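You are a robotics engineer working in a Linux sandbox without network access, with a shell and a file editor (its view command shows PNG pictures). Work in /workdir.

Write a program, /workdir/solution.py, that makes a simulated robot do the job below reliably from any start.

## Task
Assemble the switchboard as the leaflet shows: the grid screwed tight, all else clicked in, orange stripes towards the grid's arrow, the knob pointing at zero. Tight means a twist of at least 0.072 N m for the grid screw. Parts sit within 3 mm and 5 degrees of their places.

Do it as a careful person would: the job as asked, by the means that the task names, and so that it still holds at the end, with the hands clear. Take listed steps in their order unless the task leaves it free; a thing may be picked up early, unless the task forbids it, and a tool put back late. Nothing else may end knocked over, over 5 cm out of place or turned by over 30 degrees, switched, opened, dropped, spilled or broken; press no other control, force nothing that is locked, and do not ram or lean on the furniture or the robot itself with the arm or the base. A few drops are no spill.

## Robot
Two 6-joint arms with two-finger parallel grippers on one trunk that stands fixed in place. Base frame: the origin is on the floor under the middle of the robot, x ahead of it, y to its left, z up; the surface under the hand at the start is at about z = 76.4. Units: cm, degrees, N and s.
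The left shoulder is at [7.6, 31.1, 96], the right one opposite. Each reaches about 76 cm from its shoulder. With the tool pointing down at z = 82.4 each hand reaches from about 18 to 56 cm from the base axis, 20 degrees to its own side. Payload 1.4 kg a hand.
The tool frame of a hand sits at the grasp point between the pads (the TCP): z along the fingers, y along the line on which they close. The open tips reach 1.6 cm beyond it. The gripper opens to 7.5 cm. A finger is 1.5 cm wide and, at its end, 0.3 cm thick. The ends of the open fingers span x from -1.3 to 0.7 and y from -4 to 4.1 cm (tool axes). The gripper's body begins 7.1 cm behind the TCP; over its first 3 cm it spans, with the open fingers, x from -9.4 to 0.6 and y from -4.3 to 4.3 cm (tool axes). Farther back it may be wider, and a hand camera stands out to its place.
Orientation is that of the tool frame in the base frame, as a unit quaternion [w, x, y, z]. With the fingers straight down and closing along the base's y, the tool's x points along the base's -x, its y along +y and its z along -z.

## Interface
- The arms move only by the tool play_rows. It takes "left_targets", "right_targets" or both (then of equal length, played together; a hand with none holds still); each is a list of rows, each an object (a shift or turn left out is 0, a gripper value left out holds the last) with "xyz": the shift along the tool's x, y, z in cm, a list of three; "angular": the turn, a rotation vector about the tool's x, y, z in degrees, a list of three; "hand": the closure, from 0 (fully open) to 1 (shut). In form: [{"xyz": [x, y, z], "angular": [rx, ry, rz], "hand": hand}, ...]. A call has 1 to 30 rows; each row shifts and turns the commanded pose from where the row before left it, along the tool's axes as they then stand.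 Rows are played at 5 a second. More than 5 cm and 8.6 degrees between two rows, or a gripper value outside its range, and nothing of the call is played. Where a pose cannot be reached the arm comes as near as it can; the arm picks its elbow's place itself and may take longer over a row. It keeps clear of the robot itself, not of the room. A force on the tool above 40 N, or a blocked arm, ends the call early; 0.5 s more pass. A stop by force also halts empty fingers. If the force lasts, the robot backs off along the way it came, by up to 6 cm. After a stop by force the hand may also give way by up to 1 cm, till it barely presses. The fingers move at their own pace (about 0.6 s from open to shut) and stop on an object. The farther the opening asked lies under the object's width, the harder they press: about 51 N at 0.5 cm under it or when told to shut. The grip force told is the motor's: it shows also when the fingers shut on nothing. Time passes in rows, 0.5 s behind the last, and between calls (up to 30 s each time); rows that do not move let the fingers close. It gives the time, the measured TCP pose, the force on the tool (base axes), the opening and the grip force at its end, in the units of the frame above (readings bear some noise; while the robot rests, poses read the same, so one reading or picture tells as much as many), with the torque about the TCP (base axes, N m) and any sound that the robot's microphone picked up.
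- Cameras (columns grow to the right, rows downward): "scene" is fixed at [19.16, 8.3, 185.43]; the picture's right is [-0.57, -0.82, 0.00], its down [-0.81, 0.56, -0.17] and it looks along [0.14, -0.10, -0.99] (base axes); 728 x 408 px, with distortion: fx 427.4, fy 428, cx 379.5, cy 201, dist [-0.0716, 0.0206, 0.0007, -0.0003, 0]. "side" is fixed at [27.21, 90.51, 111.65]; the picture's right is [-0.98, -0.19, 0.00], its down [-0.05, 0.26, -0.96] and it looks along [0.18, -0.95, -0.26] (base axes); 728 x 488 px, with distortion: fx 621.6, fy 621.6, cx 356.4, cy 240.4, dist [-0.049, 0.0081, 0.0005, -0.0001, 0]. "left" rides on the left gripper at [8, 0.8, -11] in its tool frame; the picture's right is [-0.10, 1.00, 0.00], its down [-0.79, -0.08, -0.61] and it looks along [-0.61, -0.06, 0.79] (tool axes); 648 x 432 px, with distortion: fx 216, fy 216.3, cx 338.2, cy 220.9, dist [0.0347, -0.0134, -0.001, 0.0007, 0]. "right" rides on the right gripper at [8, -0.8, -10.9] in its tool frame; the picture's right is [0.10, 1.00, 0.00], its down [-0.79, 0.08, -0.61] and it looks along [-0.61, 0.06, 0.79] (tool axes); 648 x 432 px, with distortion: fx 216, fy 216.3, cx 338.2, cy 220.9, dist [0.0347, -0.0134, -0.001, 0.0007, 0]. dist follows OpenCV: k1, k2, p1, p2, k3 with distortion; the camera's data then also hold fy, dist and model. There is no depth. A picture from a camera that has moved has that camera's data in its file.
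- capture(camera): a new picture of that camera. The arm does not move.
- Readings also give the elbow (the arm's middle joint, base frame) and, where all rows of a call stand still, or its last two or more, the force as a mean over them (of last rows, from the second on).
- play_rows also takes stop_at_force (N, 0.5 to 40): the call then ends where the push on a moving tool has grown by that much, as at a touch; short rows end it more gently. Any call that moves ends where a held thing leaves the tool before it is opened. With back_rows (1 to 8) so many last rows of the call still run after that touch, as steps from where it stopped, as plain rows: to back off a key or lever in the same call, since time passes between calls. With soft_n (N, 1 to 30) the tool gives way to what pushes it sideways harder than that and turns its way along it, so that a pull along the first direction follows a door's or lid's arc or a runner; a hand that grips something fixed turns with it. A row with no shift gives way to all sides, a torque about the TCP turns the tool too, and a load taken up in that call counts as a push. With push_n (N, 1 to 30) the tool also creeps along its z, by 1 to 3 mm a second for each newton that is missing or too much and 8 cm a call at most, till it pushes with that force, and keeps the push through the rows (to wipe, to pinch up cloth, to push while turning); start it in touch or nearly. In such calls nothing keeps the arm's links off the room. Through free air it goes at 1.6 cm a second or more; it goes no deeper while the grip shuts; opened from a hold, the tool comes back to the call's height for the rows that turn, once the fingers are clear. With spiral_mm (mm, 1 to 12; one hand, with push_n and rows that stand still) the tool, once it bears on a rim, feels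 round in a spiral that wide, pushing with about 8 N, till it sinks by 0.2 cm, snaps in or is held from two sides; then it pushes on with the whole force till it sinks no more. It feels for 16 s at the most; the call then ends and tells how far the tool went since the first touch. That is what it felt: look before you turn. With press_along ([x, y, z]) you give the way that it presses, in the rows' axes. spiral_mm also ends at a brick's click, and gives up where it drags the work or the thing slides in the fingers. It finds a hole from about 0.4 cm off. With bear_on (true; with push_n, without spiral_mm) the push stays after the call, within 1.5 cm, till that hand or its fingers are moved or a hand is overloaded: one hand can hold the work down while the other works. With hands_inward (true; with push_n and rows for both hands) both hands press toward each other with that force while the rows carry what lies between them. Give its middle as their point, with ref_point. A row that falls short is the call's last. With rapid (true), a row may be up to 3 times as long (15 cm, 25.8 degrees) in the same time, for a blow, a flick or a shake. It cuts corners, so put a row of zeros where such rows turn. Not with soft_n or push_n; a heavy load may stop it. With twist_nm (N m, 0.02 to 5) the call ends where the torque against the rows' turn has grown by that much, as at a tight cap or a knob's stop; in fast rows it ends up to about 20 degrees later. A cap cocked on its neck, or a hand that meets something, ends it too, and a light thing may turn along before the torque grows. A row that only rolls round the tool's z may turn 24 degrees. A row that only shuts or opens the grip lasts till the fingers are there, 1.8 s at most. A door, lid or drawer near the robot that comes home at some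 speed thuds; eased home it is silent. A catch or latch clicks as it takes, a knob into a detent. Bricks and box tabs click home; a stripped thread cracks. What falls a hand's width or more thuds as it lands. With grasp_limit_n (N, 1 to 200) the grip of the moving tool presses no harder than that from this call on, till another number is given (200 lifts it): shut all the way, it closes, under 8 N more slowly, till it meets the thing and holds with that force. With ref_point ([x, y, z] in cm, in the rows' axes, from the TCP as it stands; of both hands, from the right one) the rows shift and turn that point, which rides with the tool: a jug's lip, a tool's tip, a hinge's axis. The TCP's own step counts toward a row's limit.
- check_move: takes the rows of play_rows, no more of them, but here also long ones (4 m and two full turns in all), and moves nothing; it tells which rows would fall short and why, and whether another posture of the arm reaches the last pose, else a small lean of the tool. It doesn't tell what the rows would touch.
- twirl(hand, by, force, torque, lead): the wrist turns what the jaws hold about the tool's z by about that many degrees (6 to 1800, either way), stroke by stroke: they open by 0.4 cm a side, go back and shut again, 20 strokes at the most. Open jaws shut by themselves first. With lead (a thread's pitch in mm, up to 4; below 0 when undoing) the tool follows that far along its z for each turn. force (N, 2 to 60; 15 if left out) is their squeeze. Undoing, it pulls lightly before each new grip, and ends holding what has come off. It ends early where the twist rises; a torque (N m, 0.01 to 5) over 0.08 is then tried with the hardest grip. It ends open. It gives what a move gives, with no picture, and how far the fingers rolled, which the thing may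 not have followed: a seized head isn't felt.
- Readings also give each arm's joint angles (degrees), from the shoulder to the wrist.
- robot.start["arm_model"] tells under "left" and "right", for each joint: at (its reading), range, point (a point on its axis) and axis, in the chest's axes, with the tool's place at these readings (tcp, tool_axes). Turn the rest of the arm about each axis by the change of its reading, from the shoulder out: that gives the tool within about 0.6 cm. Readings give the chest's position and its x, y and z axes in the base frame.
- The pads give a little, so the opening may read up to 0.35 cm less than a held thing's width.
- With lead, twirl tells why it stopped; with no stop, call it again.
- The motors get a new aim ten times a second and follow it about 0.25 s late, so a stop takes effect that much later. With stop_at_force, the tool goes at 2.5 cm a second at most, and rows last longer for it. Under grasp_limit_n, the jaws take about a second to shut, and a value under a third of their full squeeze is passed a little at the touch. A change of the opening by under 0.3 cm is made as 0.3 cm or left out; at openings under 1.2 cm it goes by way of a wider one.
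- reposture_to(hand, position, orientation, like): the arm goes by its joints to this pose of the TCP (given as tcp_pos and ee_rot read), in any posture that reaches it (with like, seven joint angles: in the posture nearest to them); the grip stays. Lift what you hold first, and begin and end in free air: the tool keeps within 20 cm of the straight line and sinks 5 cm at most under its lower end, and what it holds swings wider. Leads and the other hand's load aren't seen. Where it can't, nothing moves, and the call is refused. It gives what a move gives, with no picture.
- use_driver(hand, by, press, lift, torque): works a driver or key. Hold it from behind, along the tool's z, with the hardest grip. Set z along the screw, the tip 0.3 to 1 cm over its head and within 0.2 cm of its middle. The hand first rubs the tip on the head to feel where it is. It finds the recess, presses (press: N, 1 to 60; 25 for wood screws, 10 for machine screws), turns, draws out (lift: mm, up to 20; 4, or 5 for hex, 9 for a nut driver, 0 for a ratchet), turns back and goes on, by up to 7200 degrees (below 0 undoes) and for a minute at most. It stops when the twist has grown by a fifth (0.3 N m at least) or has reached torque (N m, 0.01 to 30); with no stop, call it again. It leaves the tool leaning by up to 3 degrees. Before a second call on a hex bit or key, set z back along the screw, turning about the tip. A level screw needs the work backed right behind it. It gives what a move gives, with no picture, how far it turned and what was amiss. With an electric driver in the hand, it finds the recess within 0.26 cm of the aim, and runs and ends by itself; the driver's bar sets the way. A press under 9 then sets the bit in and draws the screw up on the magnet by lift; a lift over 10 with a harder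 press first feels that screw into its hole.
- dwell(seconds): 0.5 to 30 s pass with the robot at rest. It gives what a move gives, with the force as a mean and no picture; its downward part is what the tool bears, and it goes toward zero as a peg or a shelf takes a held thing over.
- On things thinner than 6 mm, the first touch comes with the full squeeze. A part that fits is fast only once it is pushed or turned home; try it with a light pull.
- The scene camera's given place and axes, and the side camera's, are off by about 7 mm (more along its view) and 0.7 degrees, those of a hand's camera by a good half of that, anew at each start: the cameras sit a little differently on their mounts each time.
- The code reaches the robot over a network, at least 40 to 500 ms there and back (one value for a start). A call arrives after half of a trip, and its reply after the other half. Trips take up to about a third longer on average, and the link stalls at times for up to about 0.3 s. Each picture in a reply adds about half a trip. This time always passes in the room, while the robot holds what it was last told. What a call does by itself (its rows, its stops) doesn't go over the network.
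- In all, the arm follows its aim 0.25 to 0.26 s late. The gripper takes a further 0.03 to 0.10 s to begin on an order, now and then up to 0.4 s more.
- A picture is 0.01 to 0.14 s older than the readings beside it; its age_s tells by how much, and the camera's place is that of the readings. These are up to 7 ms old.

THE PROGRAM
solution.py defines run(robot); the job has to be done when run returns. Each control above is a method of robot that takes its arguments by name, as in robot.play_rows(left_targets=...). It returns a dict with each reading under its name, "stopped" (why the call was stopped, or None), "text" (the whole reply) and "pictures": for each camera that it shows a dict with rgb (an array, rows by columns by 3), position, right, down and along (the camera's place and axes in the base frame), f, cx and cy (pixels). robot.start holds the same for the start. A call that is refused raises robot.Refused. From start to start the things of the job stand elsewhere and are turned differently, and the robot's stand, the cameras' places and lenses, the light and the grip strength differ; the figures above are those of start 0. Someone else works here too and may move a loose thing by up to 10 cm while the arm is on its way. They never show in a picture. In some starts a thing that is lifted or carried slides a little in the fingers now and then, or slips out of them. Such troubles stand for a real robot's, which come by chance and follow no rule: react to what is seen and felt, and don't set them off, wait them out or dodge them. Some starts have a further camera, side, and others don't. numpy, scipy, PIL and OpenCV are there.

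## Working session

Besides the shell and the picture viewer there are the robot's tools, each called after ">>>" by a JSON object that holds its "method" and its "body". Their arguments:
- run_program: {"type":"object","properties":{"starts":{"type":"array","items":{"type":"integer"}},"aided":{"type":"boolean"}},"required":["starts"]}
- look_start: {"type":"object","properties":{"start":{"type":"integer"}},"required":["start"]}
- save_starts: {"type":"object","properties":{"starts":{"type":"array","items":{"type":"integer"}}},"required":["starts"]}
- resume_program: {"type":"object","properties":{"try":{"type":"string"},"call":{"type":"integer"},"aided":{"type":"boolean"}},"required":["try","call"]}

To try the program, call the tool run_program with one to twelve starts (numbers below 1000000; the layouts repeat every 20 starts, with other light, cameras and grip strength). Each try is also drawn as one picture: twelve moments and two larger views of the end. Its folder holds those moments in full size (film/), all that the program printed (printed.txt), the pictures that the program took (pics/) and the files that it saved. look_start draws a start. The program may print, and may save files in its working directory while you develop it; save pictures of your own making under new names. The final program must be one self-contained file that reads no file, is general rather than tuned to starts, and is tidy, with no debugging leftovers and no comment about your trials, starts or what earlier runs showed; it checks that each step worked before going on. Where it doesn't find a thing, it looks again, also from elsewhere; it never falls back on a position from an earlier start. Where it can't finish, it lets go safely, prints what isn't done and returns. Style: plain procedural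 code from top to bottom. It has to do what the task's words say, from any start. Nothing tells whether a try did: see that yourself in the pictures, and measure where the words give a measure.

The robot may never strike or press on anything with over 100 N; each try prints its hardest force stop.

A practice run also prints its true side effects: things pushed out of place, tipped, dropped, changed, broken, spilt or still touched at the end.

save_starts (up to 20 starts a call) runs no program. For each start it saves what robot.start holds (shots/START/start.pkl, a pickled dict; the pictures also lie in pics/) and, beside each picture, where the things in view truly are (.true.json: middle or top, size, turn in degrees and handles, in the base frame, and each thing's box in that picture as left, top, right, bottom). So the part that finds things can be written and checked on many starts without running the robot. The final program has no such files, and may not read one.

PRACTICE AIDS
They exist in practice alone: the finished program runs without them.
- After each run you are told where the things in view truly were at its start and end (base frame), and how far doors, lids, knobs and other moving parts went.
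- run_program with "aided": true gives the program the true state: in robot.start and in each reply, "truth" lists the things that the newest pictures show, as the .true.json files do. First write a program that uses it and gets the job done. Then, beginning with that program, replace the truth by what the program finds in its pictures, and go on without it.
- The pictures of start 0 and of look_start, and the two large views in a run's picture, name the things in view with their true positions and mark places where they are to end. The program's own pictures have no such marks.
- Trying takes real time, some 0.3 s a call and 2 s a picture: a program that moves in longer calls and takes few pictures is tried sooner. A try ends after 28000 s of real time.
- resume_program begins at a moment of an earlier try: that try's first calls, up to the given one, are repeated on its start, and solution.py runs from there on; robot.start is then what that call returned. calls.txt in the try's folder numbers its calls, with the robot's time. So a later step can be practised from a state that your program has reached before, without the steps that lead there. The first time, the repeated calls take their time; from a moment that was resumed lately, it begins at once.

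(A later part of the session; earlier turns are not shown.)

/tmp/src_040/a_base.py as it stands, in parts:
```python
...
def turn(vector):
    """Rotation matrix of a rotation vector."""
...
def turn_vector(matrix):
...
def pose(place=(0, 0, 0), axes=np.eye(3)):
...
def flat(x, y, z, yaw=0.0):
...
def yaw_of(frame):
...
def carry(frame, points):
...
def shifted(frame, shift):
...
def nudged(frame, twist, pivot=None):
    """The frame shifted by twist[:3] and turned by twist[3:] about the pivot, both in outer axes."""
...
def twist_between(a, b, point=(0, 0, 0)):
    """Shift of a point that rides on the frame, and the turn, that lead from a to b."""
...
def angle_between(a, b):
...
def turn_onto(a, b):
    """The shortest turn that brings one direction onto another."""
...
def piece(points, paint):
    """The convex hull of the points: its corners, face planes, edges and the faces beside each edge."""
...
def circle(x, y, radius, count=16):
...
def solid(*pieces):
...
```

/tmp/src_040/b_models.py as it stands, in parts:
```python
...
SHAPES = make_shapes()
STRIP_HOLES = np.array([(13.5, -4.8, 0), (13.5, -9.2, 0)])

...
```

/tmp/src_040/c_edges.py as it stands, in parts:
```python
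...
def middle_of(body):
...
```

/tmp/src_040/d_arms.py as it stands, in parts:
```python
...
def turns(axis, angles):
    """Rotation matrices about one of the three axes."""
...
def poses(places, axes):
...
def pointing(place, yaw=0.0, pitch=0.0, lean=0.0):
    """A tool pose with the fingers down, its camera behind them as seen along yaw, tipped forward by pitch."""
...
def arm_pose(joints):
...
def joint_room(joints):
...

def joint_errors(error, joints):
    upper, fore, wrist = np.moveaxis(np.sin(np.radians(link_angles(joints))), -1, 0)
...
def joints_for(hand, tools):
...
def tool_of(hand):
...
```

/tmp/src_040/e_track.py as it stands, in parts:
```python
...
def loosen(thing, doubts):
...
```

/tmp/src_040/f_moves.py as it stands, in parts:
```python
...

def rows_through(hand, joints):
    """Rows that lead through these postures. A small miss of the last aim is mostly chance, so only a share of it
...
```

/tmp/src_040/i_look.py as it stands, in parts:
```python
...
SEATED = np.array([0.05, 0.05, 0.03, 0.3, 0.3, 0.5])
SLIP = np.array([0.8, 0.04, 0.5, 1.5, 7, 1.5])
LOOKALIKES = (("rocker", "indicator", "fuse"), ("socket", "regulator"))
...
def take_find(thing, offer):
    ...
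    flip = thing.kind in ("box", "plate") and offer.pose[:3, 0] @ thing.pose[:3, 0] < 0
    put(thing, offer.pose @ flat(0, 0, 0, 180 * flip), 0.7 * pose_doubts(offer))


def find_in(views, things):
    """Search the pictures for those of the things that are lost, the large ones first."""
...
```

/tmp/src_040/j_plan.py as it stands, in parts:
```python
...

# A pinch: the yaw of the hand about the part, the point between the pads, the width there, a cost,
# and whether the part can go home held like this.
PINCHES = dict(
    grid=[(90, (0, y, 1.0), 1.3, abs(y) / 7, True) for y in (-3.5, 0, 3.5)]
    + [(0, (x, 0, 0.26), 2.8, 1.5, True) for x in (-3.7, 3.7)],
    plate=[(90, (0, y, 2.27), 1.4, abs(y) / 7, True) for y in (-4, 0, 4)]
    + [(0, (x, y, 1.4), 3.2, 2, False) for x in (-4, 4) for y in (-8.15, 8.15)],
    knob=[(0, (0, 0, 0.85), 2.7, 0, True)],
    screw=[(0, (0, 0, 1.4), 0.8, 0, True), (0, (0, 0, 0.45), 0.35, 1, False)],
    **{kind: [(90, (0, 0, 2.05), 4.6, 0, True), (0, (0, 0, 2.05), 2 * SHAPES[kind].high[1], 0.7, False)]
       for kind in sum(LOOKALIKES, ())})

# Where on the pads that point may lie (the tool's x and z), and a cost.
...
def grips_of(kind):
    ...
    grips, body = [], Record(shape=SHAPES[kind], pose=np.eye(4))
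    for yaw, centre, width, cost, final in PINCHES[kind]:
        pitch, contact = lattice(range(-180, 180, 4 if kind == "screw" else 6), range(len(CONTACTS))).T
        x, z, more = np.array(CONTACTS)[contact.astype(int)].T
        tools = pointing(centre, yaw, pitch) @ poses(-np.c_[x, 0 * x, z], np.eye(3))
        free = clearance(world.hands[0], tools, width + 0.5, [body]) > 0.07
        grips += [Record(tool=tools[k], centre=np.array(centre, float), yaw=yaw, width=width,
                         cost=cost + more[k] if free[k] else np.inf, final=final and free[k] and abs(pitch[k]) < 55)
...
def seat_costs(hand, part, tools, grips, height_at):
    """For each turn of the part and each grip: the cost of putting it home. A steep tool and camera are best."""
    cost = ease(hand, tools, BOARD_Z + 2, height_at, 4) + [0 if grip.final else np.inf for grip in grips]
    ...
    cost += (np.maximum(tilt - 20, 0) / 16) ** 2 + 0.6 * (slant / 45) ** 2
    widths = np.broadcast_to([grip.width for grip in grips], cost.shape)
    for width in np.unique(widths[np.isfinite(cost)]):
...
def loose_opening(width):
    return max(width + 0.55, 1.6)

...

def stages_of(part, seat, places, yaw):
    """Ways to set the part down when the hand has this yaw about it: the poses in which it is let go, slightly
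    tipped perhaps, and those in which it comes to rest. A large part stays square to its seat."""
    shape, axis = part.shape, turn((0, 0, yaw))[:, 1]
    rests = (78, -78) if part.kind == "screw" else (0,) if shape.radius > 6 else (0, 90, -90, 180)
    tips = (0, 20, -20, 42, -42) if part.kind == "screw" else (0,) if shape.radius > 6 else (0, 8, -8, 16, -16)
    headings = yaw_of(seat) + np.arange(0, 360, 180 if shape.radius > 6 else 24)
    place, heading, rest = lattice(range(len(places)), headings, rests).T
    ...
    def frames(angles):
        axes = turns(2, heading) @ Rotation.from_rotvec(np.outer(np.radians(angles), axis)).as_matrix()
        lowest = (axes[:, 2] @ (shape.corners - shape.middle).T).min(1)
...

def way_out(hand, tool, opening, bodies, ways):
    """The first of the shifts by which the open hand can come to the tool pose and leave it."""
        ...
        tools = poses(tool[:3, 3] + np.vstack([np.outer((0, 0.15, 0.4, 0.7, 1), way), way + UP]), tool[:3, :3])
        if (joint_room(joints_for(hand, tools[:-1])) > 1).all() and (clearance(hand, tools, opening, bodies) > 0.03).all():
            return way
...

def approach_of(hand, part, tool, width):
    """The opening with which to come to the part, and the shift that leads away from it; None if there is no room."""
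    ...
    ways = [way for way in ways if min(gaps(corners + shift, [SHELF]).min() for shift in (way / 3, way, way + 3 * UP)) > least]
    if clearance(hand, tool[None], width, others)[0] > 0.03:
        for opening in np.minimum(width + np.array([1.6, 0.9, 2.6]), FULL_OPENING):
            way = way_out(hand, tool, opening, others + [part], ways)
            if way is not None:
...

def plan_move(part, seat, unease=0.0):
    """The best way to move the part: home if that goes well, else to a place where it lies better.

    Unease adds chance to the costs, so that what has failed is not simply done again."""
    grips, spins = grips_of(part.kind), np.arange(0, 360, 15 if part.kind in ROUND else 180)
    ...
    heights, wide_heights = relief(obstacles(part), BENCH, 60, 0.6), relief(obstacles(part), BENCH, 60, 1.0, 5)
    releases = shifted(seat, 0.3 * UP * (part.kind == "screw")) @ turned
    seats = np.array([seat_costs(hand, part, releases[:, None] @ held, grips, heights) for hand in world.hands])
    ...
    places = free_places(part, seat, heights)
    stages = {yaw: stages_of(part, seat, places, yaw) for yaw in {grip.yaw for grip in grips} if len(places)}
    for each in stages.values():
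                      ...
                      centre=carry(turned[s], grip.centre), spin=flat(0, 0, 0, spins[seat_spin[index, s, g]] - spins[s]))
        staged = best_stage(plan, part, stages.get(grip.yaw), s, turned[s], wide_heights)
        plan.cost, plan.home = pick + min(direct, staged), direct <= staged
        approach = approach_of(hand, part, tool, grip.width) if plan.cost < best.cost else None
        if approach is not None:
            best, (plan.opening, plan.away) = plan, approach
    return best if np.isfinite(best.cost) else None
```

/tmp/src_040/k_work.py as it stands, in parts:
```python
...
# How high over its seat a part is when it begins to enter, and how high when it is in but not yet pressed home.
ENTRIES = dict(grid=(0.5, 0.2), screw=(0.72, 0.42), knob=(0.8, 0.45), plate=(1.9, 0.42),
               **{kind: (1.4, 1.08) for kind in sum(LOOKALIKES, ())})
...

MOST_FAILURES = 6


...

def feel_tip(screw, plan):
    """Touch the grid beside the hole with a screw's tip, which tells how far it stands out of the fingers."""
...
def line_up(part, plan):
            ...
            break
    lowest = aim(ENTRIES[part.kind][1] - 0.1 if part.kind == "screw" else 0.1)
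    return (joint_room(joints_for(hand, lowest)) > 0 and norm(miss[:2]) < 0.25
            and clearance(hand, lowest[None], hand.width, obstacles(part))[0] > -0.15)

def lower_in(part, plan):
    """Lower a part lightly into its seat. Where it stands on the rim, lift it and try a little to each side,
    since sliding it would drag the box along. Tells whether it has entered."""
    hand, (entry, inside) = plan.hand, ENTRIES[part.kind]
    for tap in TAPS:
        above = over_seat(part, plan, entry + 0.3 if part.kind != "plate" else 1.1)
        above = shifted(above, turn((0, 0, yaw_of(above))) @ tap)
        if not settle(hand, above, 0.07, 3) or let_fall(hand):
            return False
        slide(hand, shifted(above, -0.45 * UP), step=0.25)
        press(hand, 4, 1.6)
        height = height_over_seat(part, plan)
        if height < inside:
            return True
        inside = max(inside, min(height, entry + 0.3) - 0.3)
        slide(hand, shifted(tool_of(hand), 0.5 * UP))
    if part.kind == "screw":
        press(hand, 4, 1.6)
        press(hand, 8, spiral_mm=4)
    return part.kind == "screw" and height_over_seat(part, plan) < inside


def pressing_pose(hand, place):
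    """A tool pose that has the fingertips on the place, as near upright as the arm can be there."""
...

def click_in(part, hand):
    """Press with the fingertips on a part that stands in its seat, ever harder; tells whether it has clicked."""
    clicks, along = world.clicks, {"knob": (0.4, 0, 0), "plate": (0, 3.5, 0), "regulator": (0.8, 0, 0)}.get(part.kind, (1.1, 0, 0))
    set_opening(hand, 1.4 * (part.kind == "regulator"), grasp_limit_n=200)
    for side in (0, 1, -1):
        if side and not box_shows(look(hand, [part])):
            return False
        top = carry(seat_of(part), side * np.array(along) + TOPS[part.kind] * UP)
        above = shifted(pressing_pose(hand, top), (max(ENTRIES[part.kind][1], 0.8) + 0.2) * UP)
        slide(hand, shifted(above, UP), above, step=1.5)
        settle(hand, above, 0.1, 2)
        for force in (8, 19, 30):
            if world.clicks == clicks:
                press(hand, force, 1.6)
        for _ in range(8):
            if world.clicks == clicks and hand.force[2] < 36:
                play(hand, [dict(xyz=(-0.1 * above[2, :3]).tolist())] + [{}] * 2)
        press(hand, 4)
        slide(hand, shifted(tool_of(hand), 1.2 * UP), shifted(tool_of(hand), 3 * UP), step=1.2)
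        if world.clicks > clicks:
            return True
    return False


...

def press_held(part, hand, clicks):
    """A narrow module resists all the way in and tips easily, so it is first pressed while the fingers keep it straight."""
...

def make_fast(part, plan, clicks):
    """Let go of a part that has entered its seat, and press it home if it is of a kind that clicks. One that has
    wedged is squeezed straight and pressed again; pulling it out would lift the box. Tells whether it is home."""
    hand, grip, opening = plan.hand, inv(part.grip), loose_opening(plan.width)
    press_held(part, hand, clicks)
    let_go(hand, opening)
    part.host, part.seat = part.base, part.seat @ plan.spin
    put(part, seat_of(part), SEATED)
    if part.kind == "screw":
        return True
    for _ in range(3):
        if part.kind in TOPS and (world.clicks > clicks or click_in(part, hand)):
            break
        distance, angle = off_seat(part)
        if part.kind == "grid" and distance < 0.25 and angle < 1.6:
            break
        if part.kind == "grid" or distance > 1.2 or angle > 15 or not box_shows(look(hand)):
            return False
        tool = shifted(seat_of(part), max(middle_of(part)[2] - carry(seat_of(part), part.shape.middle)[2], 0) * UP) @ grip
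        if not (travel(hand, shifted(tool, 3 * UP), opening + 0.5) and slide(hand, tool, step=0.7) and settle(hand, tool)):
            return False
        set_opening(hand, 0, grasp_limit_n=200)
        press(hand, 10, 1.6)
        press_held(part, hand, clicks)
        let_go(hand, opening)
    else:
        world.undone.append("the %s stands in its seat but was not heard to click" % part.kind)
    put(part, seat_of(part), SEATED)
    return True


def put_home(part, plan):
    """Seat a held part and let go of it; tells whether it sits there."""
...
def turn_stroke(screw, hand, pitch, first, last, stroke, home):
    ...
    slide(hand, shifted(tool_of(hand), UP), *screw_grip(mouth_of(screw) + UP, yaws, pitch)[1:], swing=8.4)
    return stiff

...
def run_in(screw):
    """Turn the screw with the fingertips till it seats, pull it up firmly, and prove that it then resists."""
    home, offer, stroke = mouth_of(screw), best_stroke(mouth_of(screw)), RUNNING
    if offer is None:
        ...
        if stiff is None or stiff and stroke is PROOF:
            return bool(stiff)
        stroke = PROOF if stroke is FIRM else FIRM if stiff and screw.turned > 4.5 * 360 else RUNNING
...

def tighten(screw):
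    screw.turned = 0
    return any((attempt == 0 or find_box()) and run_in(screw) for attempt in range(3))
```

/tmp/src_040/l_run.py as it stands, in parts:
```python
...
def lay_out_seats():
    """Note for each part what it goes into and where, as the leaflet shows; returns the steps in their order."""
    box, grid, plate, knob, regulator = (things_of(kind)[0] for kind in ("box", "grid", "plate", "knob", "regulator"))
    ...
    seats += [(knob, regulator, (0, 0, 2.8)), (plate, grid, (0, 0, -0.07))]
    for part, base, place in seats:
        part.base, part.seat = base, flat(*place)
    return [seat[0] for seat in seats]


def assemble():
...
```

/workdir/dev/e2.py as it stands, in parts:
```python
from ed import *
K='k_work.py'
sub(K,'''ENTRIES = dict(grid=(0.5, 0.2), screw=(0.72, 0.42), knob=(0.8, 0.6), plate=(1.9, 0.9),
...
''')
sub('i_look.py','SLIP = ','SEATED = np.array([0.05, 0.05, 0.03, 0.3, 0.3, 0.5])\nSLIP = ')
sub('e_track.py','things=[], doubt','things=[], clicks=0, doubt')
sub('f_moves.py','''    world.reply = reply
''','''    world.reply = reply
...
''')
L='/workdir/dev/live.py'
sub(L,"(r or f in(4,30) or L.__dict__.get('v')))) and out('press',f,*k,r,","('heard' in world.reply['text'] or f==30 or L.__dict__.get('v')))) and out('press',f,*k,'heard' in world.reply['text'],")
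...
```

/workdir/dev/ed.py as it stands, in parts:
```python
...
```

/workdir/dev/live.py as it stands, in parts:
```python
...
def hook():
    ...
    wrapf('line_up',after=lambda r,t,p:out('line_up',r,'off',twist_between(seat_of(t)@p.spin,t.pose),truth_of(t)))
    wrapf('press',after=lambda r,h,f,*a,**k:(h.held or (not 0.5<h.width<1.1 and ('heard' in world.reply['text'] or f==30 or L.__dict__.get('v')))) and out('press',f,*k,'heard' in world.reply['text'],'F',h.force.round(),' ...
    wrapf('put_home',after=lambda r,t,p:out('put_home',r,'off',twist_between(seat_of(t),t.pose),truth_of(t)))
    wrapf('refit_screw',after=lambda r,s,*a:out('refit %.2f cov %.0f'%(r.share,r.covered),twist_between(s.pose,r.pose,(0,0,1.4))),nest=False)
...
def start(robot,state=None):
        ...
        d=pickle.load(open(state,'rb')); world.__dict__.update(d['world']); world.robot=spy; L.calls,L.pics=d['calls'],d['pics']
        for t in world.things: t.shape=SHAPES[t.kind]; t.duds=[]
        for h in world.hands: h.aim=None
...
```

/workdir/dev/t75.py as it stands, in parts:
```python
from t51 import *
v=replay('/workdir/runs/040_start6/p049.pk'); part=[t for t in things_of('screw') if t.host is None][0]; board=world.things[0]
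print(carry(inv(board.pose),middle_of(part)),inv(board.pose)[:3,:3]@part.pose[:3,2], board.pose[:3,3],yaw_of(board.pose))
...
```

```bash
cd /workdir/dev; cat > e81.py <<'E'
from ed import *
# 1 driver
sub('b_models.py','STRIP_HOLES =','''DRIVER_WITH_BERTH = solid(*SHAPES["driver"].pieces, piece([(x, y, 1.55 + z) for y, radius in ((0.1, 0.55), (-10.8, 1.1))
                                                           for x, z in circle(0, 0, radius, 8)], "other"))
STRIP_HOLES =''')
sub('i_look.py','''    put(thing, offer.pose @ flat(0, 0, 0, 180 * flip), 0.7 * pose_doubts(offer))
''','''    put(thing, offer.pose @ flat(0, 0, 0, 180 * flip), 0.7 * pose_doubts(offer))
    if thing.kind == "driver":
        thing.shape = offer.shape = DRIVER_WITH_BERTH
''')
# 2 planner
sub('j_plan.py','''# A pinch: the yaw of the hand about the part, the point between the pads, the width there, a cost,
# and whether the part can go home held like this.
PINCHES = dict(
    grid=[(90, (0, y, 1.0), 1.3, abs(y) / 7, True) for y in (-3.5, 0, 3.5)]
    + [(0, (x, 0, 0.26), 2.8, 1.5, True) for x in (-3.7, 3.7)],
    plate=[(90, (0, y, 2.27), 1.4, abs(y) / 7, True) for y in (-4, 0, 4)]
    + [(0, (x, y, 1.4), 3.2, 2, False) for x in (-4, 4) for y in (-8.15, 8.15)],
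    knob=[(0, (0, 0, 0.85), 2.7, 0, True)],
    screw=[(0, (0, 0, 1.4), 0.8, 0, True), (0, (0, 0, 0.45), 0.35, 1, False)],
    **{kind: [(90, (0, 0, 2.05), 4.6, 0, True), (0, (0, 0, 2.05), 2 * SHAPES[kind].high[1], 0.7, False)]
       for kind in sum(LOOKALIKES, ())})
''','''# The turns that make the fingers close along a part's x, y or z.
ALONG_X, ALONG_Y, ALONG_Z, AGAINST_Z = (0, 0, 90), (0, 0, 0), (90, 0, 0), (-90, 0, 0)

# A pinch: that turn, the point between the pads, the width there, a cost, and whether the part can go home held so.
PINCHES = dict(
    grid=[(ALONG_X, (0, y, 1.0), 1.3, abs(y) / 7, True) for y in (-3.5, 0, 3.5)]
    + [(ALONG_Y, (x, 0, 0.26), 2.8, 1.5, True) for x in (-3.7, 3.7)],
    plate=[(ALONG_X, (0, y, 2.27), 1.4, abs(y) / 7, True) for y in (-4, 0, 4)]
    + [(ALONG_Y, (x, y, 1.4), 3.2, 2, False) for x in (-4, 4) for y in (-8.15, 8.15)],
    knob=[(ALONG_Y, (0, 0, 0.85), 2.7, 0, True)],
    screw=[(ALONG_Y, (0, 0, 1.4), 0.8, 0, True), (ALONG_Y, (0, 0, 0.45), 0.35, 1, False)],
    **{kind: [(ALONG_X, (0, 0, 2.05), 4.6, 0, True), (ALONG_Y, (0, 0, 2.05), 2 * SHAPES[kind].high[1], 0.7, False)]
       + [(way, (0, 0, 1.55), 3.1, 1.2, False) for way in (ALONG_Z, AGAINST_Z) if kind in ("fuse", "indicator")]
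       for kind in sum(LOOKALIKES, ())})
''')
sub('j_plan.py','for yaw, centre, width, cost, final in PINCHES[kind]:','for way, centre, width, cost, final in PINCHES[kind]:')
sub('j_plan.py','tools = pointing(centre, yaw, pitch) @ poses(','tools = pose(centre, turn(way)) @ pointing((0, 0, 0), 0, pitch) @ poses(')
sub('j_plan.py','centre=np.array(centre, float), yaw=yaw, width','centre=np.array(centre, float), way=way, width')
sub('j_plan.py','''def stages_of(part, seat, places, yaw):
    """Ways to set the part down when the hand has this yaw about it: the poses in which it is let go, slightly
    tipped perhaps, and those in which it comes to rest. A large part stays square to its seat."""
    shape, axis = part.shape, turn((0, 0, yaw))[:, 1]
''','''def stages_of(part, seat, places, way):
    """Ways to set the part down when it is pinched this way: the poses in which it is let go, slightly tipped
    perhaps, and those in which it comes to rest. A large part stays square to its seat."""
    shape = part.shape
''')
sub('j_plan.py','headings = yaw_of(seat) + np.arange(','headings = yaw_of(seat) + way[2] + np.arange(')
sub('j_plan.py','axes = turns(2, heading) @ Rotation.from_rotvec(np.outer(np.radians(angles), axis)).as_matrix()','axes = turns(2, heading) @ turns(1, angles) @ turn(way).T')
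sub('j_plan.py','stages = {yaw: stages_of(part, seat, places, yaw) for yaw in {grip.yaw for grip in grips} if len(places)}','stages = {way: stages_of(part, seat, places, way) for way in {grip.way for grip in grips} if len(places)}')
sub('j_plan.py','stages.get(grip.yaw)','stages.get(grip.way)')
sub('d_arms.py','def joint_errors(','''def wrist_levers(joints):
    """For each joint of the wrist: the lever (cm) by which a push from below on the fingertips turns it."""
    steps = 0.01 * np.diag((0, 0, 0, 1, 1, 1))
    heights = [arm_pose(joints[..., None, :] + sign * steps)[..., 2, :] @ (0, 0, 1.3, 1) for sign in (1, -1)]
    return np.degrees(heights[0] - heights[1]) / 0.02


def joint_errors(''')
sub('j_plan.py','''    """For each turn of the part and each grip: the cost of putting it home. A steep tool and camera are best."""''','''    """For each turn of the part and each grip: the cost of putting it home. A steep tool and camera are best,
    and for pressing a wrist that stands over the part."""''')
sub('j_plan.py','''    widths = np.broadcast_to([grip''','''    levers = wrist_levers(joints_for(hand, tools[np.isfinite(cost)])) * (0, 0, 0, 1, 1.3, 1) * (part.kind != "screw")
    cost[np.isfinite(cost)] += np.clip((norm(levers, axis=1) - 3.5) / 2.5, 0, 2.2) ** 2
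    widths = np.broadcast_to([grip''')
sub('j_plan.py','def way_out(hand, tool, opening, bodies, ways):','def way_out(hand, tool, opening, bodies, ways, margin=0.03):')
sub('j_plan.py','(clearance(hand, tools, opening, bodies) > 0.03).all():','(clearance(hand, tools, opening, bodies) > margin).all():')
sub('j_plan.py','def approach_of(hand, part, tool, width):','def approach_of(hand, part, tool, width, margin):')
sub('j_plan.py','width, others)[0] > 0.03:','width, others)[0] > margin:')
sub('j_plan.py','others + [part], ways)','others + [part], ways, margin)')
sub('j_plan.py','def plan_move(part, seat, unease=0.0):','def plan_move(part, seat, unease=0.0, margin=0.03):')
sub('j_plan.py','''so that what has failed is not simply done again."""''','''so that what has failed is not simply done again. The margin that the hand
    keeps from other things shrinks where there is no other way."""''')
sub('j_plan.py','approach_of(hand, part, tool, grip.width) if','approach_of(hand, part, tool, grip.width, margin) if')
sub('j_plan.py','''    return best if np.isfinite(best.cost) else None''','''    if np.isfinite(best.cost):
        return best
    return plan_move(part, seat, unease, margin - 0.1) if margin > -0.15 else None''')
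sub('j_plan.py','releases = shifted(seat, 0.3 * UP * (part.kind == "screw")) @ turned','releases = shifted(seat, 0.15 * UP * (part.kind == "screw")) @ turned')
E
python3 e81.py; ./../fn explain; cat t64.py; cat t23.py
```

```text
def explain(evidences, body):
    """What a body that has been found covers is no evidence for others."""
    for each in evidences:
        mask = np.zeros(each.depth.shape, np.uint8)
        mask.ravel()[covered_by(body, each)[0]] = 1
        each.gains[:, cv2.dilate(mask, np.ones((3, 3), np.uint8)) > 0] = 0

# screw planner check; upright screws are also tried as lying on the board
from t23 import *
import multiprocessing as mp
def job(n):
    true_world(n); box,grid=the('box')[0],the('grid')[0]; G=box.pose@flat(0,0,3.1); grid.pose=G; out=[]
    for part,y in zip(the('screw'),(7.8,-7.8)):
        seat=G@flat(0,y,-.2); o=''
        if part.pose[2,2]>.99 and y<0:
            R=turn((0,0,37*n))@turn((0,78,0)); part.pose=pose(np.r_[box.pose[:2,3]+(9.5,-11),77.6]-R@part.shape.middle,R); o='*'
        for k in range(4):
            p=plan_move(part,seat)
            if p is None: o+=' !!NONE'; break
            tl=angle_between((part.pose@p.grip)[:3,2],-UP)
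            if p.home: o+=f" {p.hand.name[0]}{tl:.0f}>H{angle_between((seat@p.spin@p.grip)[:3,2],-UP):.0f}@{carry(p.hold,p.centre)[0]:.1f}"; break
            o+=f" {p.hand.name[0]}{tl:.0f}>"; part.pose=p.rest
        else: o+=' !!LOOP'
        part.pose=seat; out.append(o)
    return f'{n}'+'|'.join(out)
if __name__=='__main__': print(*mp.Pool(2).map(job,range(20)),sep=' ; ')
# planner check on true layouts (kinematic)
from fake import *
SEATS=dict(rocker=[(3.9,y) for y in(5.2,2.6,0,-2.6)],fuse=[(-3.9,0)],indicator=[(3.9,-5.2)],socket=[(-3.9,3.9)],regulator=[(-3.9,-3.9)])
def true_world(n):
    fresh(n); B=truth_bodies(start_truth(n)); B.sort(key=lambda b:b.kind!='board'); T=start_truth(n)
    for b in B:
        fr=b.pose
        if b.kind=='screw' and b.tilt>5:
            t=min((t for t in T if t['name']=='grid screw'),key=lambda t:norm(middle_of(b)-t['centre'])); az=AZ.get((n,t['tilt'],t['yaw']),t['yaw']+127)
            R=turn((0,0,az))@turn((0,b.tilt,0)); fr=pose(middle_of(b)-R@b.shape.middle,R)
        add_thing(b.kind,fr,np.ones(6)*.1)
    add_thing('driver',world.things[0].pose@flat(7.5,0,0),np.ones(6)*.1)
    for t in world.things[1:]:
        low=carry(t.pose,t.shape.corners)[:,2].min()
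        if low<TABLE_Z: t.pose=shifted(t.pose,(0,0,TABLE_Z-low))
AZ={(5,78,-9):118,(10,78,37):268,(15,78,55):288,(15,78,-89):39,(16,78,64):296,(16,78,-132):-5,(19,78,-49):185,(8,113,79):212,(9,30,-45):125,(10,108,-1):206}
if __name__=='__main__':
  for n in map(int,sys.argv[1:]):
    true_world(n); box,grid=the('box')[0],the('grid')[0]; G=box.pose@flat(0,0,3.1); t0=time.time(); out=[]
    jobs=[(grid,G)]+[(s,G@flat(0,y,.1)) for s,y in zip(the('screw'),(7.8,-7.8))]
    for k in SEATS: jobs+=[(t,G@flat(x,y,-.88)) for t,(x,y) in zip(the(k),SEATS[k])]
    jobs+=[(the('knob')[0],G@flat(-3.9,-3.9,1.95)),(the('plate')[0],G@flat(0,0,-.07))]
    for part,seat in jobs:
        o=part.kind[:3]
        for k in range(4):
            p=plan_move(part,seat)
            if p is None: o+=' !!NONE'; break
            tl=angle_between((part.pose@p.grip)[:3,2],-UP)
            if p.home: o+=f" {p.hand.name[0]}{tl:.0f}>H{angle_between((seat@p.spin@p.grip)[:3,2],-UP):.0f}:{p.cost:.1f}"; break
            o+=f" {p.hand.name[0]}{tl:.0f}>({p.rest[0,3]:.0f},{p.rest[1,3]:.0f})t{angle_between(p.rest[:3,2],UP):.0f}"; part.pose=p.rest
        else: o+=' !!LOOP'
        part.pose=seat; out.append(o)
    print(n,f'{time.time()-t0:.0f}s',*out,sep='|')
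```

```bash
cd /workdir/dev; cat > e82.py <<'E'
from ed import *
sub('j_plan.py','screw=[(ALONG_Y, (0, 0, 1.4), 0.8','screw=[(ALONG_Y, (0, 0, 1.5), 0.8')
sub('j_plan.py','return max(width + 0.55, 1.6)','return max(width + 0.55, 2.2)')
func('f_moves.py','rows_through','''
def rows_along(frames):
    return [dict(xyz=step[:3, 3].tolist(), angular=turn_vector(step).tolist()) for step in inv(frames[:-1]) @ frames[1:]]


def rows_through(hand, joints):
    """Rows that lead through these postures. A small miss of the last aim is mostly chance, so only a share of it
    is made up for."""
    way = [hand.shoulder @ arm_pose(hand.joints)]
    if hand.aim is not None:
        miss = twist_between(way[0], hand.aim)
        way = [nudged(way[0], miss * np.interp(norm(miss[:3]) + norm(miss[3:]) / 8, (0.2, 0.5), (0.55, 0)))]
    for frame in hand.shoulder @ arm_pose(np.array(joints)):
        way += between(way[-1], frame, 4.9, 8.5)
    hand.aim = way[-1]
    return rows_along(np.array(way))
''')
sub('k_work.py','screw=(0.72, 0.42), knob=(0.8, 0.45), plate=(1.9, 0.42)','screw=(0.72, 0.32), knob=(0.8, 0.45), plate=(1.9, 0.5)')
sub('k_work.py','''MOST_FAILURES = 6
''','''# The degrees by which a joint of the wrist gives way to 1 N on a lever of 1 cm.
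WRIST_GIVE = 0.052

MOST_FAILURES = 6
''')
func('k_work.py','press','''
def disturb(amount=0.2):
    """The work is touched and may shift."""
    box, grid = things_of("box", "grid")
    loosen(box, amount * LEVEL)
    loosen(grid, 0.05 * LEVEL * (grid.host is not None))


def press(hand, force, seconds=1.2):
    """Push lightly straight down."""
    disturb()
    play(hand, [{}] * round(5 * seconds), push_n=force, press_along=(-tool_of(hand)[2, :3]).tolist())


def bear_down(hand, clicks):
    """Push ever harder on what the hand touches till it clicks, then ease off. The soft wrist is braced against
    each push, or it would give way and shove the box aside."""
    joints, start, braced = hand.joints, tool_of(hand), 0
    for force in (10, 19, 30, 3):
        if force > 3 and world.clicks > clicks:
            continue
        frames = arm_pose(joints - np.outer(np.linspace(braced, max(force - 4, 0), 4), WRIST_GIVE * wrist_levers(joints)))
        braced = max(force - 4, 0)
        going = play(hand, rows_along(frames) + [{}] * 3, push_n=force, press_along=(-frames[1, 2, :3]).tolist())
        for _ in range(8):
            if going and force == 30 and world.clicks == clicks and hand.force[2] < 35:
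                going = play(hand, [dict(xyz=(-0.1 * frames[-1, 2, :3]).tolist())] + [{}] * 2)
        if not going:
            break
    disturb(0.25 + norm((tool_of(hand) - start)[:2, 3]))
''')
func('k_work.py','feel_tip','''
def sink(screw, plan, height):
    """Lower a held screw to that height unless it meets something, without a push that would tip it in the fingers.
    Returns how high it then is."""
    disturb()
    slide(plan.hand, shifted(tool_of(plan.hand), (height - height_over_seat(screw, plan)) * UP), step=0.25)
    return height_over_seat(screw, plan)


def feel_tip(screw, plan):
    """Touch the grid beside the hole with a screw's tip, which tells how far it stands out of the fingers."""
    hand, entry = plan.hand, ENTRIES["screw"][0]
    settle(hand, shifted(over_seat(screw, plan, entry + 0.5), screw.base.pose[:3, 0]), 0.15, 2)
    screw.pose = shifted(screw.pose, np.clip(entry - sink(screw, plan, entry - 0.3), -0.6, 0.6) * UP)
    screw.grip = inv(tool_of(hand)) @ screw.pose
    slide(hand, shifted(tool_of(hand), 0.8 * UP))
''')
sub('k_work.py','''    lowest = aim(ENTRIES[part.kind][1] - 0.1 if part.kind == "screw" else 0.1)
''','''    lowest = aim(0.1)
''')
func('k_work.py','lower_in','''
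def lower_in(part, plan):
    """Lower a part lightly into its seat. Where it stands on the rim, lift it and try a little to each side,
    since sliding it would drag the box along. Tells whether it has entered."""
    hand, (entry, inside) = plan.hand, ENTRIES[part.kind]
    for tap in TAPS * (1.5 if part.kind == "screw" else 1) - (0.06 * (part.kind in LOOKALIKES[0]), 0, 0):
        above = over_seat(part, plan, entry + 0.3 if part.kind != "plate" else 1.1)
        above = shifted(above, turn((0, 0, yaw_of(above))) @ tap + part.base.pose[:3, :3] @ part.favour)
        if not settle(hand, above, 0.07, 3) or let_fall(hand):
            return False
        if part.kind == "screw":
            if sink(part, plan, 0.38) < 0.62 and sink(part, plan, 0.05) < inside:
                return True
        else:
            slide(hand, shifted(above, -0.45 * UP), step=0.25)
            press(hand, 4, 1.6)
            if height_over_seat(part, plan) < inside:
                return True
            inside = max(inside, min(height_over_seat(part, plan), entry + 0.3) - 0.3)
        slide(hand, shifted(tool_of(hand), 0.6 * UP))
    return False
''')
func('k_work.py','pressing_pose','''
def pressing_pose(hand, axes, place):
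    """A tool pose that has the fingertips on the place, turned from these axes till the wrist is over it if it can be."""
    for share in (1, 0.75, 0.5, 0.25, 0):
        upright = turn(share * turn_vector(turn_onto(-axes @ (4.4, 0, 21), UP))) @ axes
        tool = pose(place - upright @ (0.08 + np.clip(-8 * upright[2, 0], -0.52, 0.52), 0, 1.62), upright)
        tools = np.array([shifted(tool, 0.5 * UP), shifted(tool, 3.5 * UP)])
        if (joint_room(joints_for(hand, tools)) > 5).all() and (clearance(hand, tools, 1.4, obstacles()) > 0.1).all():
            break
    return tool
''')
func('k_work.py','click_in','''
def click_in(part, hand):
    """Press with the fingertips on a part that stands in its seat, in its middle and then to either side;
    tells whether it has clicked."""
    clicks, axes, opening = world.clicks, tool_of(hand)[:3, :3], 1.4 * (part.kind == "regulator")
    along = np.array({"knob": (0.4, 0, 0), "plate": (0, 3.5, 0), "regulator": (0.8, 0, 0)}.get(part.kind, (1.1, 0, 0)))
    for side in (0, 1, -1):
        if not (box_shows(look(hand)) or find_box()):
            return False
        above = shifted(pressing_pose(hand, axes, carry(seat_of(part), side * along + TOPS[part.kind] * UP)),
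                        (max(ENTRIES[part.kind][1], 0.8) + 0.2) * UP)
        if norm(tool_of(hand)[:3, 3] - above[:3, 3]) > 7 and not travel(hand, shifted(above, 2 * UP)):
            return False
        set_opening(hand, opening, grasp_limit_n=200)
        slide(hand, shifted(above, UP), above, step=1.5)
        settle(hand, above, 0.1, 2)
        press(hand, 4, 1.6)
        bear_down(hand, clicks)
        slide(hand, shifted(tool_of(hand), 1.2 * UP), shifted(tool_of(hand), 3 * UP), step=1.2)
        if world.clicks > clicks:
            return True
    return False
''')
s=open('/workdir/src/k_work.py').read(); a=s.index('def press_held'); b=s.index('def make_fast'); open('/workdir/src/k_work.py','w').write(s[:a]+s[b:])
func('k_work.py','make_fast','''
def make_fast(part, plan, clicks):
    """Let go of a part that has entered its seat, and press it home if it is of a kind that clicks. A narrow module
    tips easily, so it is first pressed while the fingers keep it straight. One that has wedged is squeezed straight
    and pressed again; pulling it out would lift the box. Tells whether it is home."""
    hand, grip, opening = plan.hand, inv(part.grip), loose_opening(plan.width)
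    if part.kind in LOOKALIKES[0]:
        bear_down(hand, clicks)
    height = np.clip(height_over_seat(part, plan), 0, 1)
    let_go(hand, opening)
    part.host, part.seat = part.base, part.seat @ plan.spin
    put(part, shifted(seat_of(part), height * UP), UNSEATED)
    for _ in range(3):
        if part.kind == "screw" or part.kind in TOPS and (world.clicks > clicks or click_in(part, hand)):
            break
        distance, angle = off_seat(part)
        if part.kind == "grid" and distance < 0.25 and angle < 1.6:
            break
        if part.kind == "grid" or distance > 1.2 or angle > 15 or box_share(look(hand))[1] < 0.42:
            return False
        tool = shifted(seat_of(part), max(middle_of(part)[2] - carry(seat_of(part), part.shape.middle)[2], 0) * UP) @ grip
        if not (travel(hand, shifted(tool, 3 * UP), opening + 0.5) and slide(hand, tool, step=0.7) and settle(hand, tool)):
            return False
        set_opening(hand, 0, grasp_limit_n=200)
        press(hand, 4)
        bear_down(hand, clicks)
        let_go(hand, opening)
    else:
        world.undone.append("the %s stands in its seat but was not heard to click" % part.kind)
    put(part, seat_of(part), SEATED)
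    return True
''')
sub('k_work.py','box_share(look(hand))[1] < 0.42:','not box_shows(look(hand)):')
sub('i_look.py','SLIP = np','UNSEATED = np.array([0.12, 0.12, 0.25, 2, 2, 0.8])\nSLIP = np')
sub('k_work.py','''    """Turn the screw with the fingertips till it seats, pull it up firmly, and prove that it then resists."""''','''    """Turn the screw with the fingertips till it seats, pull it up firmly, and prove that it then resists.
    Tells whether it does, or None if it was not to be found."""''')
sub('k_work.py','return bool(stiff)','return stiff')
func('k_work.py','tighten','''
def tighten(screw):
    """Tells whether the screw has been pulled tight. One that is not in its hole is fetched again."""
    screw.turned = 0
    for attempt in range(5):
        tight = (attempt == 0 or find_box()) and run_in(screw)
        if tight:
            return True
        if tight is None and attempt % 2:
            screw.host, screw.lost, screw.turned = None, True, 0
            if not fit_part(screw):
                break
    return False
''')
sub('l_run.py','''    for part, base, place in seats:
        part.base, part.seat = base, flat(*place)
''','''    for part, base, place in seats:
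        part.base, part.seat, part.favour = base, flat(*place), np.array([0.05 * (part is plate), 0, 0])
        if base is grid and place[0] > 0 and part is not rockers[0]:
            part.favour[1] = -0.05
''')
sub('l_run.py','''"""Note for each part what it goes into and where, as the leaflet shows; returns the steps in their order."""''','''"""Note for each part what it goes into and where, as the leaflet shows, and which side it favours so as to
    miss its neighbour. Returns the parts in the order of the steps."""''')
sub('/workdir/dev/live.py',"""    wrapf('press',after=lambda r,h,f,*a,**k:(h.held or (not 0.5<h.width<1.1 and ('heard' in world.reply['text'] or f==30 or L.__dict__.get('v')))) and out('press',f,*k,'heard' in world.reply['text'],'F',h.force.round(),'h %.2f'%env.height_over_seat(h.held,Record(hand=h)) if h.held else 'z %.2f'%tool_of(h)[2,3]),nest=False)
""","""    def b_any(h,*a): L.tool=tool_of(h); L.lev=env.wrist_levers(h.joints)[3:].round(); L.c0=L.calls; L.k0=world.clicks
    def moved(h): d=twist_between(L.tool,tool_of(h),(0,0,1.3)); return 'lev %s drift %.2f bend %.1f F %.0f'%(L.lev,norm(d[:2]),norm(d[3:]),h.force[2])+(' h %.2f'%env.height_over_seat(h.held,Record(hand=h)) if h.held else ' dz %.2f'%d[2])
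    wrapf('press',before=b_any,after=lambda r,h,f,*a,**k:(h.held or not 0.5<h.width<1.1) and out('press',f,moved(h)),nest=False)
    wrapf('bear_down',before=b_any,after=lambda r,h,c:out('bear','CLICK' if world.clicks>L.k0 else 'no','calls',L.calls-L.c0,moved(h)),nest=False)
    wrapf('sink',before=lambda s,p,z:b_any(p.hand),after=lambda r,s,p,z:out('sink %.2f'%z,moved(p.hand)),nest=False)
""")
sub('/workdir/dev/live.py',"for t in world.things: t.shape=SHAPES[t.kind]; t.duds=[]","for t in world.things: t.shape=SHAPES[t.kind]; t.duds=[]; t.favour=np.zeros(3)")
E
python3 e82.py; (time python3 t64.py) 2>&1 | cut -c1-2500
```

```text
0 l36>H36@-0.3|* r26> l42>H36@0.4 ; 1 l46> r46>H32@0.4|* r18> l42>H36@0.4 ; 2 r24>H24@-0.3|* r10> r46>H32@0.4 ; 3 r24>H24@0.2| r40> l46>H32@0.4 ; 4 l20>H20@0.1|* r2> r46>H32@0.4 ; 5 r15> r46>H32@0.4|* r10> r42>H36@0.4 ; 6 r38> l46>H32@0.4| r40> l46>H32@0.4 ; 7 l28>H28@0.1|* r42>H36@0.5 ; 8 r40> l34>H44@0.4| r37> r42>H36@0.4 ; 9 r46> l46>H32@0.4|* r18> l40>H40@0.5 ; 10 r36> r46>H32@0.4| r15> r42>H36@0.4 ; 11 l20>H20@0.1| r30> r46>H32@0.4 ; 12 l49> r38>H40@0.4|* r2> l34>H44@0.4 ; 13 r36>H36@0.1|* r18> r46>H32@0.4 ; 14 r24>H24@0.2|* r10> l42>H36@0.4 ; 15 r46> r46>H32@0.4| r42> r46>H32@0.4 ; 16 r10> l46>H32@0.4| r18> l46>H32@0.4 ; 17 r20>H20@0.1|* r42>H36@0.5 ; 18 r16>H16@0.1|* r10> r46>H32@0.4 ; 19 l36> l46>H32@0.4| r46>H32@0.5

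real	1m45.201s
user	3m9.681s
sys	0m1.474s
```

```bash
cd /workdir/dev; python3 - <<'E'
from ed import *
sub('j_plan.py','''    releases = shifted(seat, 0.15 * UP * (part.kind == "screw")) @ turned
    seats = np.array([seat_costs(hand, part, releases[:, None] @ held, grips, heights) for hand in world.hands])''','''    seats = np.array([seat_costs(hand, part, (seat @ turned)[:, None] @ held, grips, heights) for hand in world.hands])''')
sub('t23.py',"G@flat(0,y,.1)","G@flat(0,y,-.2)")
sub('t23.py',"""o+=f" {p.hand.name[0]}{tl:.0f}>H{angle_between((seat@p.spin@p.grip)[:3,2],-UP):.0f}:{p.cost:.1f}"; break""","""o+=f" {p.hand.name[0]}{tl:.0f}>H{angle_between((seat@p.spin@p.grip)[:3,2],-UP):.0f}L{norm(wrist_levers(joints_for(p.hand,seat@p.spin@p.grip))):.0f}"; break""") if 0 else None
E
python3 - <<'E'
s=open('/workdir/dev/t23.py').read()
s=s.replace("G@flat(0,y,.1)","G@flat(0,y,-.2)").replace(""":.0f}:{p.cost:.1f}"; break""",""":.0f}L{norm(wrist_levers(joints_for(p.hand,seat@p.spin@p.grip))):.0f}"; break""").replace("""({p.rest[0,3]:.0f},{p.rest[1,3]:.0f})t{angle""","""t{angle""").replace("o=part.kind[:3]","o=part.kind[:2]")
open('/workdir/dev/t23.py','w').write(s)
E
sed -i "s#sub('t23.py'.*##" /dev/null; (python3 t23.py 0 1 2 3 4 5 6 7 8 9 > /tmp/a.txt & python3 t23.py 10 11 12 13 14 15 16 17 18 19 > /tmp/b.txt; wait); cat /tmp/a.txt /tmp/b.txt
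```

```text
0|18s|gr l6>H6L2|sc l36>H36L12|sc r36>H36L12|ro l6>H6L2|ro l6>H6L2|ro l6>H6L2|ro l6>H6L2|fu r24>t0 l6>H6L2|in r18>t0 r18>H18L3|so l6>H6L6|re r6>H6L2|kn r6>H6L2|pl r30>t0 r18>H18L3
1|23s|gr l6>H6L2|sc l46>t78 r50>H28L12|sc r28>H28L8|ro l6>H6L2|ro l6>H6L2|ro l6>H6L2|ro l6>H6L2|fu r9>t90 l48>t0 l6>H6L2|in r30>t0 r6>H6L2|so l6>H6L2|re r6>H6L2|kn r6>H6L3|pl r12>H12L1
2|21s|gr l18>H18L3|sc r24>H24L11|sc r24>H24L7|ro r6>H6L2|ro r18>H18L2|ro l6>t0 r6>H6L2|ro l6>t0 r6>H6L2|fu r30>t0 r6>H6L2|in r18>t90 l42>t0 r6>H6L3|so r12>t0 r6>H6L2|re r19>H6L2|kn r6>H6L2|pl r12>t0 r6>H6L2
3|26s|gr l6>H6L2|sc r24>H24L12|sc r40>t78 l50>H28L12|ro l6>H6L2|ro l6>H6L2|ro l6>H6L2|ro l6>H6L2|fu r0>t90 l42>t0 l6>H6L2|in r2>t90 r54>t0 r6>H6L2|so r6>H6L2|re r6>H6L2|kn r6>H6L3|pl r6>H6L2
4|17s|gr l6>H6L2|sc l20>H20L10|sc r20>H20L11|ro l6>H6L2|ro l6>H6L2|ro l6>H6L2|ro l6>H6L2|fu l12>t90 l48>t0 l6>H6L2|in r18>t0 l6>H6L2|so r6>t0 l6>H6L2|re r6>H6L2|kn r6>H6L2|pl r6>H6L2
5|22s|gr l18>H18L3|sc r15>t78 r50>H28L12|sc r20>H20L10|ro r6>H6L2|ro r12>H12L1|ro r18>H18L2|ro l6>t0 r6>H6L2|fu r0>t90 l48>t0 r6>H6L2|in r8>t0 r6>H6L2|so r6>H6L2|re r6>H6L2|kn r6>H6L2|pl r6>H6L2
6|27s|gr l6>H6L2|sc r38>t78 l50>H28L12|sc r40>t78 l50>H28L12|ro l6>H6L2|ro l6>H6L2|ro l6>H6L2|ro l6>H6L2|fu l30>t90 l36>t0 l6>H6L2|in r6>t90 r48>t0 r6>H6L2|so r6>H6L2|re r0>H0L4|kn r6>H6L3|pl r6>H6L2
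7|22s|gr l6>H6L2|sc l28>H28L8|sc r28>H28L8|ro l6>H6L2|ro l6>H6L2|ro l6>H6L2|ro l6>H6L2|fu l0>t90 l48>t0 l6>H6L2|in r3>t90 l48>t0 l6>H6L2|so r12>H12L1|re r6>H6L2|kn r6>H6L2|pl r12>H12L1
8|26s|gr l18>H18L3|sc r40>t78 r2>t78 r50>H28L12|sc r37>t78 r42>H36L14|ro r6>H6L2|ro r12>H12L1|ro r18>H18L2|ro l6>t0 r6>H6L2|fu r24>t0 r6>H6L2|in r48>t0 r6>H6L2|so r5>t0 r6>H6L2|re r6>H6L2|kn r6>H6L2|pl r6>H6L2
9|20s|gr l12>H12L1|sc r46>t78 l50>H28L12|sc r32>H32L10|ro l6>H6L2|ro l6>H6L2|ro l12>H12L1|ro l18>H18L3|fu r15>t90 l36>t0 l6>H6L2|in r36>t0 r12>H12L1|so r6>H6L2|re r6>H6L2|kn r6>H6L2|pl r18>t0 r12>H12L1
10|27s|gr l18>H18L3|sc r36>t78 r50>H28L12|sc r15>t78 r42>H36L14|ro r6>H6L2|ro r12>H12L1|ro r18>H18L2|ro l6>t0 r6>H6L2|fu r24>t0 r6>H6L2|in r6>t90 l48>t0 r6>H6L2|so r6>H6L2|re r6>H6L3|kn r0>H0L4|pl r6>H6L2
11|26s|gr l6>H6L2|sc l20>H20L10|sc r30>t78 r50>H28L12|ro l6>H6L2|ro l6>H6L2|ro l6>H6L2|ro l6>H6L2|fu l42>t0 l6>H6L2|in r13>t90 r42>t0 l6>H6L2|so l6>H6L2|re r6>H6L2|kn r0>H0L4|pl r6>H6L2
12|21s|gr l6>H6L2|sc l49>t78 r44>H36L14|sc r20>H20L10|ro l6>H6L2|ro l6>H6L2|ro l12>H12L1|ro l18>H18L3|fu r0>t90 l48>t0 l6>H6L2|in r30>t0 r6>H6L2|so r6>H6L6|re r6>H6L2|kn r6>H6L3|pl r6>H6L2
13|18s|gr l12>H12L1|sc r36>H36L12|sc r32>H32L10|ro l6>H6L2|ro l6>H6L2|ro l12>H12L1|ro l18>H18L3|fu r24>t0 l6>H6L2|in l30>t0 r12>H12L1|so r8>t0 l6>H6L2|re r6>H6L2|kn r6>H6L3|pl r18>t0 r12>H12L1
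14|19s|gr l6>H6L2|sc r24>H24L12|sc r24>H24L7|ro l6>H6L2|ro l6>H6L2|ro l6>H6L2|ro l6>H6L2|fu r30>t90 l36>t0 l6>H6L2|in r36>t0 r6>H6L2|so r6>H6L2|re r0>H0L4|kn r0>H0L4|pl r6>H6L2
15|19s|gr l36>H36L9|sc r46>t78 r50>H28L12|sc r42>t78 r50>H28L12|ro r18>H18L2|ro r24>H24L4|ro l6>t0 r6>H6L3|ro l6>t0 r6>H6L3|fu r30>t0 r6>H6L2|in r48>t0 r6>H6L3|so r0>H0L5|re r6>H6L2|kn r6>H6L2|pl r24>t0 r6>H6L2
16|24s|gr l12>H12L1|sc r10>t78 r50>H28L12|sc r18>t78 l50>H28L12|ro r6>H6L2|ro r6>H6L2|ro r12>H12L1|ro l18>H18L4|fu r30>t0 l6>H6L1|in r4>t90 l48>t0 r6>H6L2|so r18>H18L3|re r6>H6L2|kn r6>H6L2|pl r6>H6L2
17|19s|gr l6>H6L2|sc r20>H20L10|sc r20>H20L10|ro l6>H6L2|ro l6>H6L2|ro l12>H12L1|ro l18>H18L3|fu r30>t0 l6>H6L2|in r0>t90 r48>t0 r6>H6L2|so r6>H6L2|re r6>H6L2|kn r0>H0L4|pl r6>H6L2
18|20s|gr l6>H6L2|sc r16>H16L9|sc r16>H16L9|ro l6>H6L2|ro l6>H6L2|ro l12>H12L1|ro l18>H18L3|fu r36>t0 l6>H6L1|in r6>t90 r48>t0 r6>H6L2|so r13>H0L4|re r0>t0 r6>H6L2|kn r6>H6L2|pl r6>H6L2
19|26s|gr l6>H6L2|sc l36>t78 l46>H32L13|sc r46>H32L13|ro l6>H6L2|ro l6>H6L2|ro l6>H6L2|ro l6>H6L2|fu r24>t0 r6>H6L1|in r6>t180 r30>t90 r30>t0 r0>H0L4|so r0>t0 r6>H6L1|re l6>H6L2|kn r6>H6L3|pl r6>H6L2Traceback (most recent call last):
  File "<stdin>", line 4, in <module>
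  File "/workdir/dev/ed.py", line 3, in sub
    s=open(f).read(); assert s.count(a)>=1,(f,a); open(f,'w').write(s.replace(a,b,n))
      ~~~~^^^
FileNotFoundError: [Errno 2] No such file or directory: '/workdir/src/t23.py'
sed: couldn't edit /dev/null: not a regular file
```

```bash
cd /workdir/dev; cat t51.py | head -20; cat > t83.py <<'E'
from t51 import *
for f,kind in (('040_start6/p049','screw'),('040_start16/p141','indicator')):
    v=replay('/workdir/runs/%s.pk'%f); part=[t for t in things_of(kind) if t.host is None][0]; grid=things_of('grid')[0]
    seat=grid.pose@(flat(0,-7.8,-.2) if kind=='screw' else flat(3.9,-5.2,-.88)); t0=time.time()
    for k in range(4):
        p=plan_move(part,seat)
        print(kind,middle_of(part).round(1),p and (p.hand.name,p.home,round(p.cost,1),p.width,p.opening,p.away.round(1),round(angle_between((part.pose@p.grip)[:3,2],-UP)),carry(p.hold,p.centre).round(2),clearance(p.hand,(part.pose@p.grip)[None],p.opening,obstacles(part)).round(2)),round(time.time()-t0))
        if p is None or p.home: break
        part.pose=p.rest
E
python3 t83.py
```

```text
# t51.py RUN START n.. : replay refine from the state before each picture
from env import *
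import env
np.set_printoptions(suppress=True,precision=2,linewidth=200)
def replay(f):
    v=load_pk(f); b=pickle.loads(v.d['before']); world.__dict__.update(b['world']); world.things=[]
    for t in b['things']: world.things.append(Thing(**t,shape=SHAPES[t['kind']]))
    for t in world.things:
        t.host=None if t.host is None else world.things[t.host]; t.holder=None if t.holder is None else [h for h in world.hands if h.name==t.holder][0]
    for h in world.hands: h.held=([t for t in world.things if t.holder is h]+[None])[0]
    v.hand=[h for h in world.hands if h.name==v.d['hand']][0]; v.width=v.hand.width; v.robot=robot_bodies(v.hand); v.pose=tool_of(v.hand)@mount_of(v.hand)
    return v
if __name__=='__main__':
  for n in sys.argv[3:]:
    v=replay(f'/workdir/runs/{sys.argv[1]}_start{sys.argv[2]}/p{int(n):03d}.pk'); e=v.hand.error.copy(); p=v.pose; t0=time.time()
    refine(v); print(n,' '.join(f'{t.kind[:3]}:{c}/{s:.1f}' for t,(c,s) in v.shares.items() if c>8),twist_between(p,v.pose),(v.hand.error-e)[:6],'%.1fs'%(time.time()-t0))
screw [62.8 -1.6 76.7] ('right', np.False_, np.float64(10.4), 0.8, np.float64(1.7000000000000002), array([0. , 0. , 3.5]), 39, array([0.4 , 0.  , 1.22]), array([-0.03])) 7
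screw [ 32.6 -13.5  77.6] ('left', np.True_, np.float64(1.6), 0.8, np.float64(2.4000000000000004), array([0. , 0. , 3.5]), 50, array([0.4 , 0.  , 1.22]), array([0.05])) 10
indicator [ 20.8 -32.3  78.1] ('right', np.False_, np.float64(13.8), 3.1, np.float64(4.7), array([0. , 0. , 3.5]), 7, array([0.1 , 0.  , 1.08]), array([0.31])) 1
indicator [39.1  1.5 78.5] ('left', np.False_, np.float64(5.1), 4.6, np.float64(6.199999999999999), array([0. , 0. , 3.5]), 48, array([ 0.1 , -0.  ,  1.08]), array([0.31])) 3
indicator [30.1  3.  78.8] ('right', np.True_, np.float64(1.0), 4.6, np.float64(6.199999999999999), array([0. , 0. , 3.5]), 6, array([ 0.15, -0.  ,  1.35]), array([0.31])) 3
```

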